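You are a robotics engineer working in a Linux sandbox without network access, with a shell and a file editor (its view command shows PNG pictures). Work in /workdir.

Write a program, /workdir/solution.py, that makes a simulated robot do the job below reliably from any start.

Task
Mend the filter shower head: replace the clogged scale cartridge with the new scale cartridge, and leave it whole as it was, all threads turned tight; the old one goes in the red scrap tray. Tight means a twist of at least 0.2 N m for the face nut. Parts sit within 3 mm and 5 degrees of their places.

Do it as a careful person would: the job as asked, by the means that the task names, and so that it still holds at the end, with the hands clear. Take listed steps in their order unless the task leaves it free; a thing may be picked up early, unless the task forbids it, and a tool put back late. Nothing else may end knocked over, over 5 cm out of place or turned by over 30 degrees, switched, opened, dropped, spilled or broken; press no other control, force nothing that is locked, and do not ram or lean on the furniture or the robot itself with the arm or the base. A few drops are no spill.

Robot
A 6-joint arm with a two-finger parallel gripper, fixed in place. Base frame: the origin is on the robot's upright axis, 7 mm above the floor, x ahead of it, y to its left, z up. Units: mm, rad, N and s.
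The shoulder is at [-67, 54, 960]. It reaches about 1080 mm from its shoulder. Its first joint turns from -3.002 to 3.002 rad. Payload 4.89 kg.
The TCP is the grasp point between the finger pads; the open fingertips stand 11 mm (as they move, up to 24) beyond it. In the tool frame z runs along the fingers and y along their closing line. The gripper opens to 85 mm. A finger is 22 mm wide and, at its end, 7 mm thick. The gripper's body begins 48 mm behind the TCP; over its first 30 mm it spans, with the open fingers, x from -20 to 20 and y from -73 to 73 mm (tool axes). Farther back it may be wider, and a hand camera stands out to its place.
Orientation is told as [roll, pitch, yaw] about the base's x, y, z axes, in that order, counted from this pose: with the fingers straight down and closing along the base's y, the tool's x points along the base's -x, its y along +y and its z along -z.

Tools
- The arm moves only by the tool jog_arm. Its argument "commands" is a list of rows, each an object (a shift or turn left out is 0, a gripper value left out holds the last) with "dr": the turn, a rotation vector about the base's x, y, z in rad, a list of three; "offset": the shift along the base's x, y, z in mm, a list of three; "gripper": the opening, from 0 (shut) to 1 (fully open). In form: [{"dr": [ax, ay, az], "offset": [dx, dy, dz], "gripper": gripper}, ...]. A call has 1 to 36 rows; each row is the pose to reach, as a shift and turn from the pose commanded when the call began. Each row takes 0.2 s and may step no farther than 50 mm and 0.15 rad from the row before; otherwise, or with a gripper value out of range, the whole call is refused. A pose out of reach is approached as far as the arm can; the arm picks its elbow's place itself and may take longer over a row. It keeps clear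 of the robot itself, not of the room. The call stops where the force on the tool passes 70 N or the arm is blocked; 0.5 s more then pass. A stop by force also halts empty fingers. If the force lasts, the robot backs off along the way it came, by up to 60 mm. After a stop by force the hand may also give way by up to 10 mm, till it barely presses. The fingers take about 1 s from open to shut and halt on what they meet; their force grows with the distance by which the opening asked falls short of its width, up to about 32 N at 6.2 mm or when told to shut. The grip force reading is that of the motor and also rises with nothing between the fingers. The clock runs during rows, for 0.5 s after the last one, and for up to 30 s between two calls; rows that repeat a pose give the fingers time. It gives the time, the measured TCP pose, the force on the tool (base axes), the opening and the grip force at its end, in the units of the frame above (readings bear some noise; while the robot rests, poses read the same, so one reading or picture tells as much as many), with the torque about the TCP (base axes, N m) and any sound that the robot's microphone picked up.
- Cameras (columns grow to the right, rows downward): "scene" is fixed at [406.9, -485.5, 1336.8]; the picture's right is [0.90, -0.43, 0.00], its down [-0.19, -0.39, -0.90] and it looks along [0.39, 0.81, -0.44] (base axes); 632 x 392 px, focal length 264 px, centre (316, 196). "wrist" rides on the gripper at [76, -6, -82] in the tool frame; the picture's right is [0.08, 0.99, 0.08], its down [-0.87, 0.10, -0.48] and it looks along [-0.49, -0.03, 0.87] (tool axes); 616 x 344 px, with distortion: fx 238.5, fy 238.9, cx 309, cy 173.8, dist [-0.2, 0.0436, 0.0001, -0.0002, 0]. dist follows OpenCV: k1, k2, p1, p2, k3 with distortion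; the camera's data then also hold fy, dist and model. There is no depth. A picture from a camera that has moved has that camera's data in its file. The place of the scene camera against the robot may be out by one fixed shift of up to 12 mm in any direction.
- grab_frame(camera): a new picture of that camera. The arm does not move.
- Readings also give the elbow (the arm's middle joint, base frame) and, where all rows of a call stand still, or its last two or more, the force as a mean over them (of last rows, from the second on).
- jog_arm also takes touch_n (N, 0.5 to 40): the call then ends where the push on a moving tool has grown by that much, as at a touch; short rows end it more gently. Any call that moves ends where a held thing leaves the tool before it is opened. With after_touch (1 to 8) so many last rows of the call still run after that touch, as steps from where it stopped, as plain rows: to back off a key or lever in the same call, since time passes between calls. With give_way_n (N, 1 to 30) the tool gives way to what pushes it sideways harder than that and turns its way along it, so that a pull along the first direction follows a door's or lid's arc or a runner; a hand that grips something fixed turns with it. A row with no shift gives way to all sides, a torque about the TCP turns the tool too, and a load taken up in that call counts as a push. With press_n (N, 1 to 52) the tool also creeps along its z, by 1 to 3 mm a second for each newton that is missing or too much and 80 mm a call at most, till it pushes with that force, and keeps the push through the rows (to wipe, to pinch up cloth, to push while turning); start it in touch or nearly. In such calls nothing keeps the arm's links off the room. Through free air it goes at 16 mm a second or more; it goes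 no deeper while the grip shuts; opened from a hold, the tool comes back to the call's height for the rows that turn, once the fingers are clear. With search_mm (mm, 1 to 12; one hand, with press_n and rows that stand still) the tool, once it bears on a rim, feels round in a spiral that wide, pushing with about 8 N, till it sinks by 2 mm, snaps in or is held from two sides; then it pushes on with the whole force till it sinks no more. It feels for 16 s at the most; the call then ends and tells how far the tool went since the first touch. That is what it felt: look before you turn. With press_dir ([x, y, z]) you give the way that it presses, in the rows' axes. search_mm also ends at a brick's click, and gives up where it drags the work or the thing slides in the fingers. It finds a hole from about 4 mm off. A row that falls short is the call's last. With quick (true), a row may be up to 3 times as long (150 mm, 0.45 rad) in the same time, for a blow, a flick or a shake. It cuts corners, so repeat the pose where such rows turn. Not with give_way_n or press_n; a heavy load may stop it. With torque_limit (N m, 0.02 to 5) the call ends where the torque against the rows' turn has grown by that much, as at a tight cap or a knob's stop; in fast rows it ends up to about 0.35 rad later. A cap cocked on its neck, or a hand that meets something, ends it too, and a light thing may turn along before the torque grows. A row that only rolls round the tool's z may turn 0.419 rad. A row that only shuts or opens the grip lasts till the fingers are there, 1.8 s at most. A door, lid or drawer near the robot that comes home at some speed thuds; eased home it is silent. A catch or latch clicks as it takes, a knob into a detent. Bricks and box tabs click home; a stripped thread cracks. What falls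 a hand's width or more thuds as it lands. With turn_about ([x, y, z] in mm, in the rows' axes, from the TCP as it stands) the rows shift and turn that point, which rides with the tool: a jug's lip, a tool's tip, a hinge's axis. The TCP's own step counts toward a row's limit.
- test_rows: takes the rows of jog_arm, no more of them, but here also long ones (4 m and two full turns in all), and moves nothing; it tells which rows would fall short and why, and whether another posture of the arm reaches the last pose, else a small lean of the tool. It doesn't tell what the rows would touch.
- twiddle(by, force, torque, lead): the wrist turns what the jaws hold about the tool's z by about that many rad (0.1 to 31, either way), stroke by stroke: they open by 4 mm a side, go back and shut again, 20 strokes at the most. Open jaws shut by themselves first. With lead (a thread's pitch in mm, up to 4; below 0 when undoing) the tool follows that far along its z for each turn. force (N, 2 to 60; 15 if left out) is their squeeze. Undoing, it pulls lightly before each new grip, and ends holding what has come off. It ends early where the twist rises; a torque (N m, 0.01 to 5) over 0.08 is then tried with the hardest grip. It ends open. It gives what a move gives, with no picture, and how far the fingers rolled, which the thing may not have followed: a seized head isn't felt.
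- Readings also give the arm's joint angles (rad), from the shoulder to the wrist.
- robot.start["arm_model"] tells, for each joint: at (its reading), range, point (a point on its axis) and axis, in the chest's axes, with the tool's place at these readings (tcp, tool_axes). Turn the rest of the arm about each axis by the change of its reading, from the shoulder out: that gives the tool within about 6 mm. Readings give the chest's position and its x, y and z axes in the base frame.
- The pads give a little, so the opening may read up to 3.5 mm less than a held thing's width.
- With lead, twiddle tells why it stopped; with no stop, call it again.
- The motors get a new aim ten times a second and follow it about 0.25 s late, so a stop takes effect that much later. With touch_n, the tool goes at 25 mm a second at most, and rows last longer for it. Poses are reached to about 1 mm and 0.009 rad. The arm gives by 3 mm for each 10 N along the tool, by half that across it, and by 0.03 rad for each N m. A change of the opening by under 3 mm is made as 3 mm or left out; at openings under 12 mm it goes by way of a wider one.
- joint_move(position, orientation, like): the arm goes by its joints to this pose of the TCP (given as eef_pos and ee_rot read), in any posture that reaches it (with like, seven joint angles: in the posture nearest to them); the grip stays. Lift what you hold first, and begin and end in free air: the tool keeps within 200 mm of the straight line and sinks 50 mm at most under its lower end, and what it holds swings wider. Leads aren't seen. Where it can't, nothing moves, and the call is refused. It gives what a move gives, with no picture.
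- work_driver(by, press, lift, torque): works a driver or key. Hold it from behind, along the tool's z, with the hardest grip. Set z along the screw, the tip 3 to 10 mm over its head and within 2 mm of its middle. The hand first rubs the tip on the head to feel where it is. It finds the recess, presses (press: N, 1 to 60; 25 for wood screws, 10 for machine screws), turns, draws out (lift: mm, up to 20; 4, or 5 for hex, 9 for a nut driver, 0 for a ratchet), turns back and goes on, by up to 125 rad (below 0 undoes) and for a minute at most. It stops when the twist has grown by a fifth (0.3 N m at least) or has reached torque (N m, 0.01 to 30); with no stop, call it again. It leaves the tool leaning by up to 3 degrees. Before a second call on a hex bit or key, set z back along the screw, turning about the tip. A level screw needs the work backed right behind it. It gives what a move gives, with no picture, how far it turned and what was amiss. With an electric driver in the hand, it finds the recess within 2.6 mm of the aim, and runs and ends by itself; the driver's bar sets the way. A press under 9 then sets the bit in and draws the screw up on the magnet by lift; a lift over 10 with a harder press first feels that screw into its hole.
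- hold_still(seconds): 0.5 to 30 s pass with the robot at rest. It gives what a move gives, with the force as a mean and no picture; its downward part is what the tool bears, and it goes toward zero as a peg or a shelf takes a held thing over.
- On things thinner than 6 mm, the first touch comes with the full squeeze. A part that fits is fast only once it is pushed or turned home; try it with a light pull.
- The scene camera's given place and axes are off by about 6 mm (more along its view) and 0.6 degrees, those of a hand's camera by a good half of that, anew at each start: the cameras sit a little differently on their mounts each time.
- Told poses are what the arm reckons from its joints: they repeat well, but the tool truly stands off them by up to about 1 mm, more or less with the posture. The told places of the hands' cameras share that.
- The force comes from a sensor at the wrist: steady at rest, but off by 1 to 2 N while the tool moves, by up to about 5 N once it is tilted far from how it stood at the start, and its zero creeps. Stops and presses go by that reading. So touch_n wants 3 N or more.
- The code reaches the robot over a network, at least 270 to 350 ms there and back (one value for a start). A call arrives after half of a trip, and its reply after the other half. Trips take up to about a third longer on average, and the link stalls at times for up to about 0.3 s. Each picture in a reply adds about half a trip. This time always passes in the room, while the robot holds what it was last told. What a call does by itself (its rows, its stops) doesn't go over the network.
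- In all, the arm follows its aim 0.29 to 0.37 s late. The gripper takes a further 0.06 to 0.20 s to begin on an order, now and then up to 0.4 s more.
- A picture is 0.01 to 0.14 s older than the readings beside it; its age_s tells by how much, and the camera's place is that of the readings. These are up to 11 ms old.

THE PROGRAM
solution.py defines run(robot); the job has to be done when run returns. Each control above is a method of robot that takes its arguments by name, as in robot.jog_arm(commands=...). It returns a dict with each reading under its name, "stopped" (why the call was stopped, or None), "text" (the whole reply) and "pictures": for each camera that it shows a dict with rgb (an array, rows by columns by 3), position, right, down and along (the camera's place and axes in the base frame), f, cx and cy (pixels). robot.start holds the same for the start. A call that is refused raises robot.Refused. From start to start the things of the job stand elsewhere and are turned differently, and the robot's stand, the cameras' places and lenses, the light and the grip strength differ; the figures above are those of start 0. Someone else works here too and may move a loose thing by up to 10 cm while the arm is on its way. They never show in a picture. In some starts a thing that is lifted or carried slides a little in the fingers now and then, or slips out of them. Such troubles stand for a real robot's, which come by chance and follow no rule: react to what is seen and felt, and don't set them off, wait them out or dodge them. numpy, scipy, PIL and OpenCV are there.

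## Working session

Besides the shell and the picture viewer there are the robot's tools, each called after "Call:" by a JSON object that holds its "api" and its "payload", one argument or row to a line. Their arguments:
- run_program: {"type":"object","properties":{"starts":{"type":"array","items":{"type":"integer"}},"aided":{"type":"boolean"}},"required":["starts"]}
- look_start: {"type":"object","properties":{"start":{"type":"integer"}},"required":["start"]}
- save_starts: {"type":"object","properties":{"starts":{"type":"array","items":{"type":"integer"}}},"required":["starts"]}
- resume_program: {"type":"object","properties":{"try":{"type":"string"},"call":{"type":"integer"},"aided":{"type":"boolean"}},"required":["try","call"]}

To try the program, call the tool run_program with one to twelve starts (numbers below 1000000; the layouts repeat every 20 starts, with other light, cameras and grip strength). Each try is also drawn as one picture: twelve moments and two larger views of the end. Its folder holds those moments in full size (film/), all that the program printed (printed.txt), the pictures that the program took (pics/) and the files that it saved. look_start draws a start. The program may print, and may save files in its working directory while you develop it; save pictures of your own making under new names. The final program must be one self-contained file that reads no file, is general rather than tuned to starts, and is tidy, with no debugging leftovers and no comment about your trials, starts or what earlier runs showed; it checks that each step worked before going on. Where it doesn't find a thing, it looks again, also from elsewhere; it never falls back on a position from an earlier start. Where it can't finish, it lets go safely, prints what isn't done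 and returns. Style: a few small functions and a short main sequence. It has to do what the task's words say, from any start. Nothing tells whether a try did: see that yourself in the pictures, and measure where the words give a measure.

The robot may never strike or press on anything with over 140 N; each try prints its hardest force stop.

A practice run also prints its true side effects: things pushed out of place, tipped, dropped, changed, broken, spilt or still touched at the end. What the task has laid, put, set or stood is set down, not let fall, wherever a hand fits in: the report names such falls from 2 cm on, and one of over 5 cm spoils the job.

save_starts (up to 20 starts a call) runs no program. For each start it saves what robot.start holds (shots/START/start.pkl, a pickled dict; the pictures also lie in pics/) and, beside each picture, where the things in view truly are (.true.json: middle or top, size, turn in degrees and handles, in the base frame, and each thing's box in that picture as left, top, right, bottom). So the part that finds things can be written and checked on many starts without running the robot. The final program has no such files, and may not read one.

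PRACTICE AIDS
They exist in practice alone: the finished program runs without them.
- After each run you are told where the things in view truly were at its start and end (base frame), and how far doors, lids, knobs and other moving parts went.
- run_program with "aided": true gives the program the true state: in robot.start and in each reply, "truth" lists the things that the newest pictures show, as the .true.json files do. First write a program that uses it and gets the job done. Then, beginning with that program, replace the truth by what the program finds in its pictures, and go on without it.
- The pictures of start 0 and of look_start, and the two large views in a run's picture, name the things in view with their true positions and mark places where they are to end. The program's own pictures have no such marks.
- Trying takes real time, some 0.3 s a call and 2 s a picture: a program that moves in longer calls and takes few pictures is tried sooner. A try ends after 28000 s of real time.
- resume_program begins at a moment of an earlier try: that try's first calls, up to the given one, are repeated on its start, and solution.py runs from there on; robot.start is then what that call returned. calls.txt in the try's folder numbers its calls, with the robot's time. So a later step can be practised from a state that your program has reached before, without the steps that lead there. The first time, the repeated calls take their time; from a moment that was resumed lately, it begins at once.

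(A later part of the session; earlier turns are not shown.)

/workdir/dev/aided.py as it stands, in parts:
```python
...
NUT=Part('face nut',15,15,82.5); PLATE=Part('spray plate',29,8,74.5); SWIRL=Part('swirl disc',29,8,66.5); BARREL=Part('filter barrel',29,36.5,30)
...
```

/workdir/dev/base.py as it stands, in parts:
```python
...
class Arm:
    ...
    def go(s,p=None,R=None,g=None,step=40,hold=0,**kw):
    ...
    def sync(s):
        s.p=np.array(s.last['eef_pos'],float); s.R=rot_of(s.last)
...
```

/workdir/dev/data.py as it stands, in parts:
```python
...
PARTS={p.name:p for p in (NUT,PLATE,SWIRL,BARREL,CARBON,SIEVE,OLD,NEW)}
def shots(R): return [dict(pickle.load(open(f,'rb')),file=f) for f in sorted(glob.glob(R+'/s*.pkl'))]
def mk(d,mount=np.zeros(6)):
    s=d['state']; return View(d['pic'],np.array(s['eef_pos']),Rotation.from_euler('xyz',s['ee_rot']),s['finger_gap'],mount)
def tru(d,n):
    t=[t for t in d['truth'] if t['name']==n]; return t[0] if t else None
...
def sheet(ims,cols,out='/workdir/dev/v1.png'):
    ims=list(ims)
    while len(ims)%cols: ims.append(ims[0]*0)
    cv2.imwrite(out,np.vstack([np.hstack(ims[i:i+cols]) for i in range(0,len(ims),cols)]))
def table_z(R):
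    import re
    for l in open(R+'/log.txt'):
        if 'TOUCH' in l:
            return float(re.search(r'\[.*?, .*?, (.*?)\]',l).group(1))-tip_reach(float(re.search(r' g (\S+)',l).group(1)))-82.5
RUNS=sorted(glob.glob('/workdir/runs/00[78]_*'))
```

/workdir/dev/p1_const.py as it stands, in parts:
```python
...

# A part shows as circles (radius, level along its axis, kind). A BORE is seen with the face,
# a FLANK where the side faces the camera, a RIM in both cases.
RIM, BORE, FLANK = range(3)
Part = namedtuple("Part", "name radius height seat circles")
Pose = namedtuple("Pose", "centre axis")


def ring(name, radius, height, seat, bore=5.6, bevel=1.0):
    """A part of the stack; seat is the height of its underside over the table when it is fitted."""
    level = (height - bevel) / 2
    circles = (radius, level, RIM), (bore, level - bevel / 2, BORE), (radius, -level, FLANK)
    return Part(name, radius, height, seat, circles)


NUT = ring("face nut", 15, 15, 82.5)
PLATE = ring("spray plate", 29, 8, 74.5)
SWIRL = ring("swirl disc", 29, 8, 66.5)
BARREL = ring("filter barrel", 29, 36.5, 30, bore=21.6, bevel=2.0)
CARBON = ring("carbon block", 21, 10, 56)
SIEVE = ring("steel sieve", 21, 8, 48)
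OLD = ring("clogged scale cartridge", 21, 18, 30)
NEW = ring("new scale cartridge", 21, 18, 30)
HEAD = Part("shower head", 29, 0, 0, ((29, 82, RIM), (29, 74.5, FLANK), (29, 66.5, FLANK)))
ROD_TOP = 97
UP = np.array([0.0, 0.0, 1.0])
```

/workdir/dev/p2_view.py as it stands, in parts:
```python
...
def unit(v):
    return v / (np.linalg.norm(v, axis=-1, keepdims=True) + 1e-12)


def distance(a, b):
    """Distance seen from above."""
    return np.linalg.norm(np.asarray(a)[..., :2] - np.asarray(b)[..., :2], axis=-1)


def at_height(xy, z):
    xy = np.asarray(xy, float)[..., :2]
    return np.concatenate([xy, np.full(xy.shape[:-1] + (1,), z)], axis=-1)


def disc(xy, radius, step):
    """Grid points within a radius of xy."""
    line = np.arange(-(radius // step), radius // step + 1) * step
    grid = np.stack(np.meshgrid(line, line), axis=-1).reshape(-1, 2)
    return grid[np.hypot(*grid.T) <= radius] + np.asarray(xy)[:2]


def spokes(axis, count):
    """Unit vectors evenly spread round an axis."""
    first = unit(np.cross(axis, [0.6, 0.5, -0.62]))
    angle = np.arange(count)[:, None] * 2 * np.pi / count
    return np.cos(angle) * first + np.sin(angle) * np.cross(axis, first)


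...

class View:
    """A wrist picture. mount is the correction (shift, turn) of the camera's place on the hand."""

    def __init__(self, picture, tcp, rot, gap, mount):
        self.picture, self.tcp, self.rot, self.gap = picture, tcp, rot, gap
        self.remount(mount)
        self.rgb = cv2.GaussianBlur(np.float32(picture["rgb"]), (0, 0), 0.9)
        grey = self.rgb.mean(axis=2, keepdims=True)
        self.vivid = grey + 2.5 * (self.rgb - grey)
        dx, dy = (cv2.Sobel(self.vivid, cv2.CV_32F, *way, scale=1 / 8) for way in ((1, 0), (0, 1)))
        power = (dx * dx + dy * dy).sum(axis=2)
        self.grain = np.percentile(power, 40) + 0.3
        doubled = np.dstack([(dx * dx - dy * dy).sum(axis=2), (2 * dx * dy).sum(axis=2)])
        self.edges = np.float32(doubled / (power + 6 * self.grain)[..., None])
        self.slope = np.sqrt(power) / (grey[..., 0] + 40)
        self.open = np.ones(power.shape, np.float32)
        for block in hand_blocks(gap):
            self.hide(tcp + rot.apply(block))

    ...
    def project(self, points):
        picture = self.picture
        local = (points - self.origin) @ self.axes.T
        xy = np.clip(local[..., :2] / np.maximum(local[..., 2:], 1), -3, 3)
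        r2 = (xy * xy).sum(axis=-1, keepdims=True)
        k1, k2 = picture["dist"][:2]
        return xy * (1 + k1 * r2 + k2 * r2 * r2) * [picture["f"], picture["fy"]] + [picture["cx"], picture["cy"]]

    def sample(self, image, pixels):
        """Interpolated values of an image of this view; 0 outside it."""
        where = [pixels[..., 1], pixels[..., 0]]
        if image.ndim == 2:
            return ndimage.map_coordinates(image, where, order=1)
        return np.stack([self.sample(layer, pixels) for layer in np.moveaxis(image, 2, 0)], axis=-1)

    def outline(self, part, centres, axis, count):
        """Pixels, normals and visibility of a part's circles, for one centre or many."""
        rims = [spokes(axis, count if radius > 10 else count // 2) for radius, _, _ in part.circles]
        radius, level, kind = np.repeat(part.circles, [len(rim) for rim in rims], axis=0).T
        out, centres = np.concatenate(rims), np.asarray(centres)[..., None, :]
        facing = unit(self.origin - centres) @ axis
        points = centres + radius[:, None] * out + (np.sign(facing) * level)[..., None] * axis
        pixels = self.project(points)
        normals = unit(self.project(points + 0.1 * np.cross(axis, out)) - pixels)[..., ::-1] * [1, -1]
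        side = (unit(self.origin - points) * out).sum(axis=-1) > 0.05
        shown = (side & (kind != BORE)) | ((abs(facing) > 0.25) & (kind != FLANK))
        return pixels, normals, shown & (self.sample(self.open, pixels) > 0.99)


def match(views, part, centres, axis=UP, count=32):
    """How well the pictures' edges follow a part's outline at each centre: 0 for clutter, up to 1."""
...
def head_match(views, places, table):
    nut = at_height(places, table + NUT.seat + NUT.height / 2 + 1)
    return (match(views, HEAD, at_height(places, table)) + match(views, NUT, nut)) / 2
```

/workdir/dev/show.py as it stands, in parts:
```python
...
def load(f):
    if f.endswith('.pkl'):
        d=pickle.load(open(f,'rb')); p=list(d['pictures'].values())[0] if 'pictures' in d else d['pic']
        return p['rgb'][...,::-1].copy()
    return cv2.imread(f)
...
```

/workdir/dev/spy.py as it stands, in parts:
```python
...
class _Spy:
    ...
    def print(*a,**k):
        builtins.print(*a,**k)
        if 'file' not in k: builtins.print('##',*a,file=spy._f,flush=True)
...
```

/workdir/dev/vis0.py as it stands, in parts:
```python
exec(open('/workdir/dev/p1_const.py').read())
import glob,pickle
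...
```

```bash
cd /workdir; cat > dev/t_col.py <<'EOF'
exec(open('/workdir/dev/data.py').read())
cal=pickle.load(open('/workdir/dev/cal.pkl','rb')); res={}
def shade(rgb):
    r,g,b=np.moveaxis(np.log(rgb+10),-1,0); return np.stack([r-b,g-(r+b)/2,(r+g+b)/3],-1)
def face(v,part,c):
    rr={NUT:[10],BARREL:[25.5]}.get(part,np.array([.6,.7,.85])*part.radius)
    px=v.project(np.concatenate([c+UP*part.height/2+spokes(UP,24)*r for r in rr])); ok=v.sample(v.open,px)>.99
    return shade(np.median(v.sample(v.rgb,px)[ok],0)) if ok.mean()>.9 else None
for R in RUNS:
    m,c,Z=cal[R]; D=shots(R); V=[mk(d,m) for d in D[:6]]
    P=at_height(disc([650,150],300,10),Z); L=[];S=[]
    for v in V: px=v.project(P); ok=v.sample(v.open,px)>.99; L.append(v.sample(v.rgb,px)[ok]); S.append(v.sample(v.slope,px)[ok])
    T=shade(np.median(np.concatenate(L),0)); S=np.concatenate(S)
    G=face(mk(D[9],m),PLATE,at_height(c,Z+78.5))
    print(R[-7:],T,G-T,np.percentile(S,[50,75])*100,round(V[1].grain,2))
    for d in D[::2]:
        v=mk(d,m)
        for t in d['truth']:
            if t['name'] in PARTS and abs(t['foot_top_z'][0]-Z)<6:
                s=face(v,PARTS[t['name']],np.array(t['centre']))
                if s is not None and unit(v.origin-t['centre'])[2]>.72: res.setdefault(t['name'],[]).append([*(s-T),*(s-G)])
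            if t['name']=='red scrap tray':
                s=face(v,PLATE,np.array(t['top']))
                if s is not None and unit(v.origin-t['top'])[2]>.72 and d['state']['clock']<100: res.setdefault('tray',[]).append([*(s-T),*(s-G)])
for k,a in res.items(): print(k[:9],len(a),'\n  ',np.percentile(a,1,0),'\n  ',np.percentile(a,99,0))
EOF
python3 dev/t_col.py
```

```text
_start1 [-0.04  0.04  5.4 ] [ 0.24  0.   -0.36] [0.98 1.66] 6.04
_start6 [-0.16  0.06  5.08] [ 0.19 -0.03 -0.23] [0.97 1.44] 3.33
start10 [-0.01  0.02  5.34] [ 0.23  0.01 -0.19] [0.65 1.23] 2.49
start11 [0.03 0.04 4.87] [ 0.25 -0.01 -0.18] [0.87 1.51] 2.13
start12 [-0.05 -0.01  5.02] [ 0.26  0.01 -0.06] [1.37 2.04] 5.49
start13 [-0.07  0.    5.32] [ 0.24  0.03 -0.16] [0.89 1.48] 4.25
start14 [0.07 0.01 4.96] [ 0.26  0.01 -0.3 ] [0.78 2.72] 1.65
_start2 [-0.08  0.03  5.1 ] [ 0.23  0.02 -0.07] [1.15 3.01] 3.88
_start3 [0.06 0.06 4.86] [ 0.26  0.07 -0.18] [0.81 2.23] 1.58
_start4 [-0.08  0.04  4.94] [ 0.28  0.01 -0.26] [0.93 1.44] 2.46
_start5 [-0.02  0.02  5.04] [ 0.25  0.01 -0.2 ] [0.69 1.06] 1.91
_start7 [0.01 0.09 5.03] [ 0.24  0.01 -0.14] [0.6  1.29] 1.45
_start8 [-0.11  0.03  5.21] [ 0.28  0.01 -0.16] [0.78 1.16] 2.79
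_start9 [-0.07  0.08  5.1 ] [ 0.22  0.02 -0.22] [1.21 3.4 ] 4.29
new scale 135 
   [-0.75 -0.03 -0.41 -1.   -0.04 -0.17] 
   [-0.5   0.1   0.08 -0.75  0.13  0.29]
tray 35 
   [ 0.65 -0.8  -1.05  0.41 -0.81 -0.72] 
   [ 1.93 -0.07 -0.15  1.69 -0.08  0.02]
face nut 229 
   [ 0.21 -0.01 -0.67 -0.04 -0.02 -0.47] 
   [0.46 0.11 0.   0.24 0.08 0.18]
spray pla 128 
   [ 0.14 -0.03 -0.21 -0.11 -0.04 -0.  ] 
   [ 0.23  0.03  0.17 -0.01  0.02  0.35]
swirl dis 86 
   [ 0.1   0.19 -0.58 -0.15  0.17 -0.42] 
   [0.3  0.46 0.01 0.11 0.49 0.27]
filter ba 42 
   [ 0.06 -0.04  0.04 -0.2  -0.06  0.36] 
   [0.23 0.02 0.56 0.01 0.01 0.71]
carbon bl 40 
   [ 0.1  -0.05 -1.18 -0.16 -0.08 -0.98] 
   [ 0.22  0.02 -0.62 -0.02  0.02 -0.42]
steel sie 22 
   [ 0.23 -0.02 -0.45 -0.03 -0.03 -0.28] 
   [ 0.4   0.05 -0.16  0.15  0.06  0.01]
clogged s 13 
   [ 0.68  0.01 -0.49  0.44 -0.02 -0.3 ] 
   [ 0.82  0.03 -0.32  0.6   0.03 -0.14]
```

```bash
cd /workdir; cat dev/base.py > solution.py; cat >> solution.py <<'EOF'
def run(robot):
    a=Arm(robot)
    r=robot.test_rows(commands=[dict(offset=[300,200,-200])]); print({k:v for k,v in r.items() if k not in('truth','text')})
    r=robot.test_rows(commands=[dict(offset=[300,200,-200]),dict(offset=[600,200,-200],dr=[0,0,1])]); print({k:v for k,v in r.items() if k not in('truth','text')})
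    for g in ([721,537,880],[721,537,800],[781,399,900],[781,399,875],[900,250,900],[600,300,800]):
        out=[]
        if g[2]<850: a.go([*g[:2],900])
        else: a.go([*a.p[:2],900])
        for k in range(5):
            a.sync(); a.go(g,Rot.identity()); a.sync(); out.append(f"{(a.p-g).round(1)}{(a.R.as_rotvec()*1000).round().astype(int)}")
        print(*out)
    a.go([600,300,1100]); r=a.go([1000,300,1100]); print(r['stopped'],r['eef_pos'],r['ee_rot'])
    r=a.go([800,300,1100],Rot.identity()); print(r['stopped'],r['eef_pos'],r['ee_rot'])
EOF
python3 - <<'EOF'
exec(open('/workdir/dev/data.py').read())
cal=pickle.load(open('/workdir/dev/cal.pkl','rb'))
R=[r for r in RUNS if r.endswith('start13')][0]; m,c,Z=cal[R]; D=shots(R)
g=np.moveaxis(np.mgrid[-60:190:.5,-60:60:.5],0,-1)+c[:2]; ims=[]
for z in (0,4,8,25,30,35):
    im=np.mean([v.sample(np.float32(v.picture['rgb']),v.project(at_height(g,Z+z))) for v in (mk(D[7],m),mk(D[8],m))],0).astype('u1')[...,::-1].copy(); im[::40,::4]=255; im[::4,::40]=255; ims.append(im)
sheet(ims,6)
EOF
```

```text
(no output)
```

Call:
{"api": "run_program", "payload": {
  "starts": [10],
  "aided": true
}}

```text
start 10: the program ran to its end; ended at 57 s after 41 calls; force stops 0; side effects: none; picture: runs/009_start10/film.png
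truly, at the start (base frame, mm): new scale cartridge middle [721.0, 537.0, 748.0], turned -133.0 degrees; filter barrel middle [781.0, 399.0, 787.0], turned 8.0 degrees; swirl disc middle [781.0, 399.0, 810.0], turned 8.0 degrees; spray plate middle [781.0, 399.0, 818.0], turned 8.0 degrees; face nut middle [781.0, 399.0, 829.0], turned 8.0 degrees; red scrap tray top [825.0, 210.0, 743.0], turned 37.0 degrees
truly, at the end (base frame, mm): new scale cartridge middle [721.0, 537.0, 748.0], turned -133.0 degrees; filter barrel middle [781.0, 399.0, 787.0], turned 8.0 degrees; swirl disc middle [781.0, 399.0, 810.0], turned 8.0 degrees; spray plate middle [781.0, 399.0, 818.0], turned 8.0 degrees; face nut middle [781.0, 399.0, 829.0], turned 8.0 degrees; red scrap tray top [825.0, 210.0, 743.0], turned 37.0 degrees; scrap tray middle [825.0, 210.0, 752.0], turned 37.0 degrees
{'stopped': None, 'every row is in reach': '', 'pictures': {}}
{'stopped': None, 'would fall short': 'row 2 (row 2: joint 3 at its end (1 is at the shoulder); short by 143.0 mm and 0.489 rad; no clear posture reaches the last pose from here)', 'pictures': {}}
[ 0.4 -0.2  0.3][-2  0  0] [-0.5  0.   0. ][ 0 -2  0] [0.9 0.3 0.4][ 0 -2  0] [-0.7 -0.1  0.4][ 0 -2  0] [ 0.4 -0.5 -0.7][5 5 0]
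[0.3 0.2 0.4][0 0 0] [0.3 0.2 0.4][ 0 -2  0] [ 0.1 -0.6 -0.3][ 0 -2  0] [-0.4  0.8 -0.7][ 0 -2  0] [ 0.3 -0.9  0.6][-7  4  0]
[ 0.3 -0.4 -0.6][3 2 0] [ 0.2 -0.5 -0.6][2 0 2] [-0.3  1.3  0.6][2 0 2] [ 0.1 -0.4  0.6][2 0 2] [ 0.  -0.2 -0.3][-10  -4  -9]
[0.1 0.  0. ][2 0 2] [0.1 0.  0.4][2 0 2] [0.  0.  0.4][2 0 2] [ 0.   0.1 -0.9][2 0 2] [-0.1  0.2  0.3][-5  4 -9]
[ 0.1 -0.1  0.3][2 2 0] [ 0.  -0.2 -0.2][0 0 2] [ 0.  -0.2 -0.1][0 0 0] [-0.4  1.1  0.1][0 0 0] [ 0.  -0.3 -0.1][0 0 0]
[0.8 0.1 0.5][0 2 0] [ 0.1 -0.8 -0.1][2 0 0] [-0.2  0.4 -0.4][0 0 0] [-0.2  0.3 -0.4][0 0 0] [0.6 0.1 0.8][2 0 0]
None [838.5, 298.7, 1098.9] [0.002, -0.002, 0.0]
None [638.1, 298.5, 1098.5] [-0.003, -0.003, 0.0]
```

View /workdir/dev/v1.png

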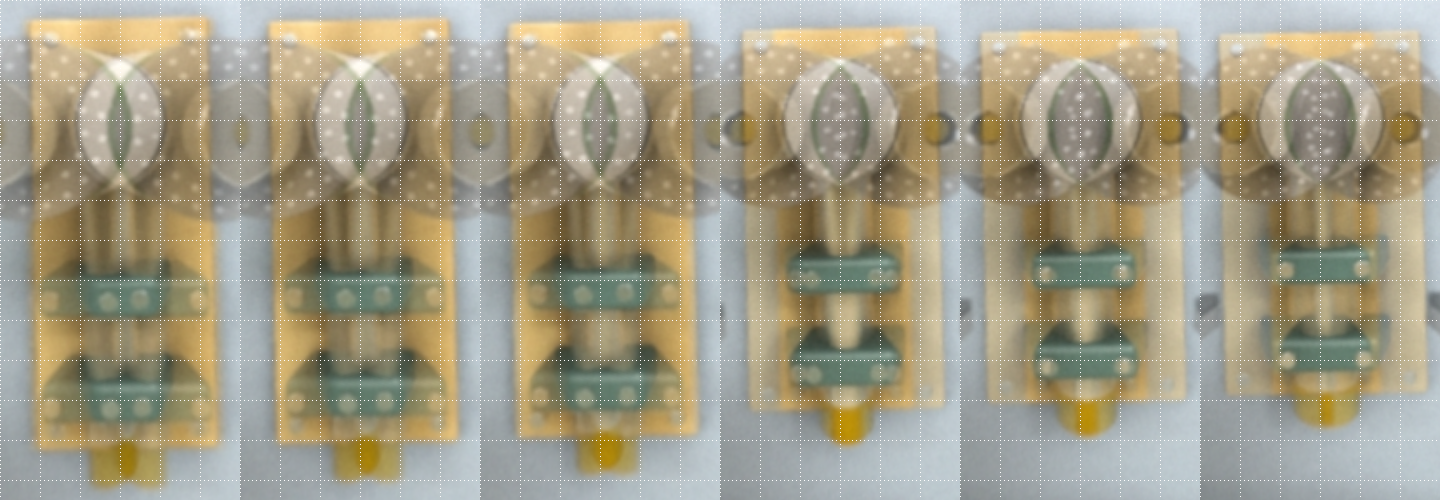

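```bash
cd /workdir; python3 - <<'EOF'
s=open('dev/p1_const.py').read()
s=s[:s.index('# A part shows')]+'''# A part shows as circles (radius, level along its axis, kind). A BORE is seen with the face,
# a FLANK where the side faces the camera, a RIM in both cases.
RIM, BORE, FLANK = range(3)
Part = namedtuple("Part", "name radius height seat shade circles")
Pose = namedtuple("Pose", "centre axis")


def ring(name, radius, height, seat, shade, bore=5.6, bevel=1.0):
    """seat: the underside's height over the table when fitted. shade: see shade_of, against the table."""
    level = (height - bevel) / 2
    circles = (radius, level, RIM), (bore, level - bevel / 2, BORE), (radius, -level, FLANK)
    return Part(name, radius, height, seat, shade, circles)


NUT = ring("face nut", 15, 15, 82.5, (0.3, 0.04, -0.35))
PLATE = ring("spray plate", 29, 8, 74.5, (0.2, 0.0, -0.1))
SWIRL = ring("swirl disc", 29, 8, 66.5, (0.2, 0.32, -0.3))
BARREL = ring("filter barrel", 29, 36.5, 30, (0.15, 0.0, 0.25), bore=21.6, bevel=2.0)
CARBON = ring("carbon block", 21, 10, 56, (0.16, 0.0, -0.95))
SIEVE = ring("steel sieve", 21, 8, 48, (0.3, 0.02, -0.3))
OLD = ring("clogged scale cartridge", 21, 18, 30, (0.78, 0.02, -0.42))
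NEW = ring("new scale cartridge", 21, 18, 30, (-0.6, 0.03, -0.2))
HEAD = Part("shower head", 29, 0, 0, None, ((29, 82, RIM), (29, 74.5, FLANK), (29, 66.5, FLANK)))

ROD_TOP = 97       # over the table
PITCH = 1.5        # of the nut's thread
TIGHT = 0.35       # N m
TRAVEL = 140       # TCP height over the table at which empty fingers clear the head
ROUGH_TABLE = 740  # only good enough to pick a bare place at which to feel for the table
SURVEY = [(450, 500), (450, 200), (450, -100), (680, -100), (680, 200), (680, 500)]
UP = np.array([0.0, 0.0, 1.0])
CELL = 3
GRID = np.moveaxis(np.mgrid[100:1200:CELL, -600:900:CELL], 0, -1).astype(float)


class Failed(Exception):
    """The job cannot go on."""


class Retry(Exception):
    """A step went wrong; the part has to be found and taken anew."""
'''
open('dev/p1_const.py','w').write(s)
s=open('dev/p2_view.py').read()
s=s.replace('''        self.slope = np.sqrt(power) / (grey[..., 0] + 40)
''','''        soft = cv2.GaussianBlur(np.dstack([dx, dy]), (0, 0), 1.0)
        self.slope = np.linalg.norm(soft, axis=2) / (grey[..., 0] + 40)
''')
s=s.replace('''    def outline(''','''    def shades(self, points):
        """The shade seen toward each point, and whether the point is in view."""
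        pixels = self.project(points)
        return shade_of(self.sample(self.rgb, pixels)), self.sample(self.open, pixels) > 0.99

    def outline(''')
s=s.replace('''class View:''','''def shade_of(rgb):
    """A colour as warmth, greenness and lightness; a colour cast only adds a constant to it."""
    red, green, blue = np.moveaxis(np.log(rgb + 10), -1, 0)
    return np.stack([red - blue, green - (red + blue) / 2, (red + green + blue) / 3], axis=-1)


class View:''')
open('dev/p2_view.py','w').write(s)
EOF
cat > dev/p3_find.py <<'EOF'


def table_shade(views, table):
    """The commonest shade in front of the robot."""
    points = at_height(disc(np.mean(SURVEY, axis=0) + [80, 0], 300, 10), table)
    return np.median(np.concatenate([shade[seen] for shade, seen in (view.shades(points) for view in views)]), axis=0)


def bare_share(views, points, backdrop):
    """For each point, the share of views that show bare table there; NaN where none sees it."""
    bare, count = 0.0, 0
    for view in views:
        shade, seen = view.shades(points)
        off = abs(shade - backdrop - [0.03, 0, -0.15])
        smooth = view.sample(view.slope, view.project(points)) < 0.06
        bare += seen & smooth & (off < [0.19, 0.09, 0.7]).all(axis=-1)
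        count += seen
    return bare / np.where(count, count, np.nan)


def largest(mask):
    labels, _ = ndimage.label(mask)
    return mask & (labels == np.bincount(labels[mask], minlength=1).argmax())


def redness(view, points, backdrop):
    """How much red outweighs green toward each point, less for brown; NaN out of view."""
    shade, seen = view.shades(points)
    return np.where(seen, (shade - backdrop) @ [0.15, -1, 0], np.nan)


def find_tray(views, table, backdrop):
    """The corners of the red tray's rim, or None."""
    red = np.array([redness(view, at_height(GRID, table + 20), backdrop) for view in views])
    votes = (red > 0.24).sum(axis=0) / np.maximum(np.isfinite(red).sum(axis=0), 1)
    labels, _ = ndimage.label(ndimage.binary_fill_holes(votes > 0.45))
    areas = np.bincount(labels.ravel()) * CELL ** 2
    for label in np.argsort(abs(areas - 10000))[:3]:
        box = cv2.minAreaRect(np.float32(GRID[labels == label]))
        if areas[label] > 6000 and np.allclose(sorted(box[1]), [92, 112], atol=18):
            return cv2.boxPoints(box).astype(float)
    return None


def find_head(views, places, table):
    """The place among these at which the whole head stands, or None."""
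    scores = np.concatenate([match(views, HEAD, at_height(chunk, table), count=16)
                             for chunk in np.array_split(places, len(places) // 3000 + 1)])
    places = np.concatenate([disc(place, 1.5, 1.5) for place in places[np.argsort(-scores)[:400]]])
    scores = head_match(views, places, table)
    return places[scores.argmax()] if scores.max() > 0.3 else None
EOF
cat > dev/t_surv.py <<'EOF'
exec(open('/workdir/dev/data.py').read())
ims=[]
for R in RUNS:
    D=shots(R); Z=table_z(R); H=np.array(tru(D[7],'face nut')['centre']); T=[tru(d,'red scrap tray') for d in D[:6] if tru(d,'red scrap tray')][0]['top']
    t=time.time(); V=[mk(d) for d in D[:6]]; bd=table_shade(V,740)
    bs=bare_share(V,at_height(GRID,Z),bd); bare=largest(bs>.55)
    tr=find_tray(V,Z,bd)
    hull=cv2.fillPoly(np.zeros(bare.shape,np.uint8),[cv2.convexHull(cv2.findNonZero(np.uint8(bare)))],1)>0
    pl=GRID[hull&(ndimage.distance_transform_edt(~bare)*CELL>20)]
    h=find_head(V,pl,Z); t=time.time()-t
    o=pl[distance(pl,H)>20]; sc=np.concatenate([match(V,HEAD,at_height(c,Z),count=16) for c in np.array_split(o,10)]); o=o[np.argsort(-sc)[:400]]
    red=np.array([redness(v,at_height(GRID,Z+20),bd) for v in V]); dT=distance(GRID,T)
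    print(R[-7:],len(pl),None if h is None else (h-H[:2],head_match(V,h,Z).round(2).item()),head_match(V,o,Z).max().round(2),None if tr is None else (tr.mean(0)-T[:2],np.sort(distance(tr[:2],tr[1:3]))),np.nanpercentile(red[:,dT<40],[5,50]),np.nanpercentile(red[:,(dT>100)&hull],99.5).round(2),round(t,1))
    im=np.dstack([np.uint8(np.nan_to_num(bs)*255)]*3); im[bare,0]=120; ims.append(cv2.resize(im[::-1,::-1],(310,228),interpolation=cv2.INTER_AREA))
sheet(ims,5)
EOF
python3 dev/t_surv.py
```

```text
_start1 19259 (array([-1. , -1.5]), 0.59) 0.33 (array([-4.6,  4.8]), array([ 96.6 , 123.43])) [0.65 0.7 ] 0.08 3.0
_start6 20082 (array([-2.5, -3. ]), 0.59) 0.24 (array([-5.4 , -2.53]), array([105.99, 128.26])) [0.67 0.71] 0.11 2.9
start10 17053 (array([-3., -3.]), 0.68) 0.38 (array([-2.06, -3.42]), array([ 96.6, 117. ])) [0.34 0.36] 0.05 2.7
start11 16296 (array([-1.5, -5. ]), 0.64) 0.26 (array([-3.97, -7.03]), array([100.59, 118.91])) [0.54 0.6 ] 0.07 2.5
start12 25086 (array([ 0.5, -3. ]), 0.48) 0.31 (array([-4. , -2.5]), array([102., 111.])) [0.62 0.69] 0.13 3.0
start13 19589 (array([ 2. , -1.5]), 0.65) 0.29 (array([ 2., -1.]), array([ 97.58, 114.55])) [0.58 0.74] 0.06 2.8
start14 29946 (array([ 3.5, -1. ]), 0.63) 0.35 (array([ 3.52, -3.04]), array([100.53, 121.8 ])) [0.85 0.94] 0.09 3.9
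_start2 24427 (array([-6.5, -1. ]), 0.62) 0.27 (array([-7.49, -1.92]), array([ 99.04, 115.09])) [0.51 0.58] 0.1 3.3
_start3 19991 (array([ 0.5, -2. ]), 0.68) 0.31 (array([ 1.35, -2.4 ]), array([ 96.86, 119.1 ])) [0.57 0.61] 0.07 2.9
_start4 13429 (array([-6., -4.]), 0.55) 0.39 (array([-7.48, -4.28]), array([100.67, 117.99])) [0.35 0.38] 0.04 2.5
_start5 14615 (array([ 2. , -3.5]), 0.46) 0.37 None [0.64 0.69] 0.12 2.6
_start7 31497 (array([0., 2.]), 0.67) 0.33 (array([-1.17,  4.15]), array([101.58, 125.77])) [0.44 0.47] 0.11 3.8
_start8 15192 (array([-4. , -0.5]), 0.65) 0.29 (array([-4.38,  2.64]), array([ 93.85, 123.15])) [0.4  0.42] 0.08 2.7
_start9 25465 (array([-4. , -0.5]), 0.47) 0.22 (array([-7.38,  3.77]), array([ 98.15, 111.46])) [0.46 0.54] 0.08 3.4
```

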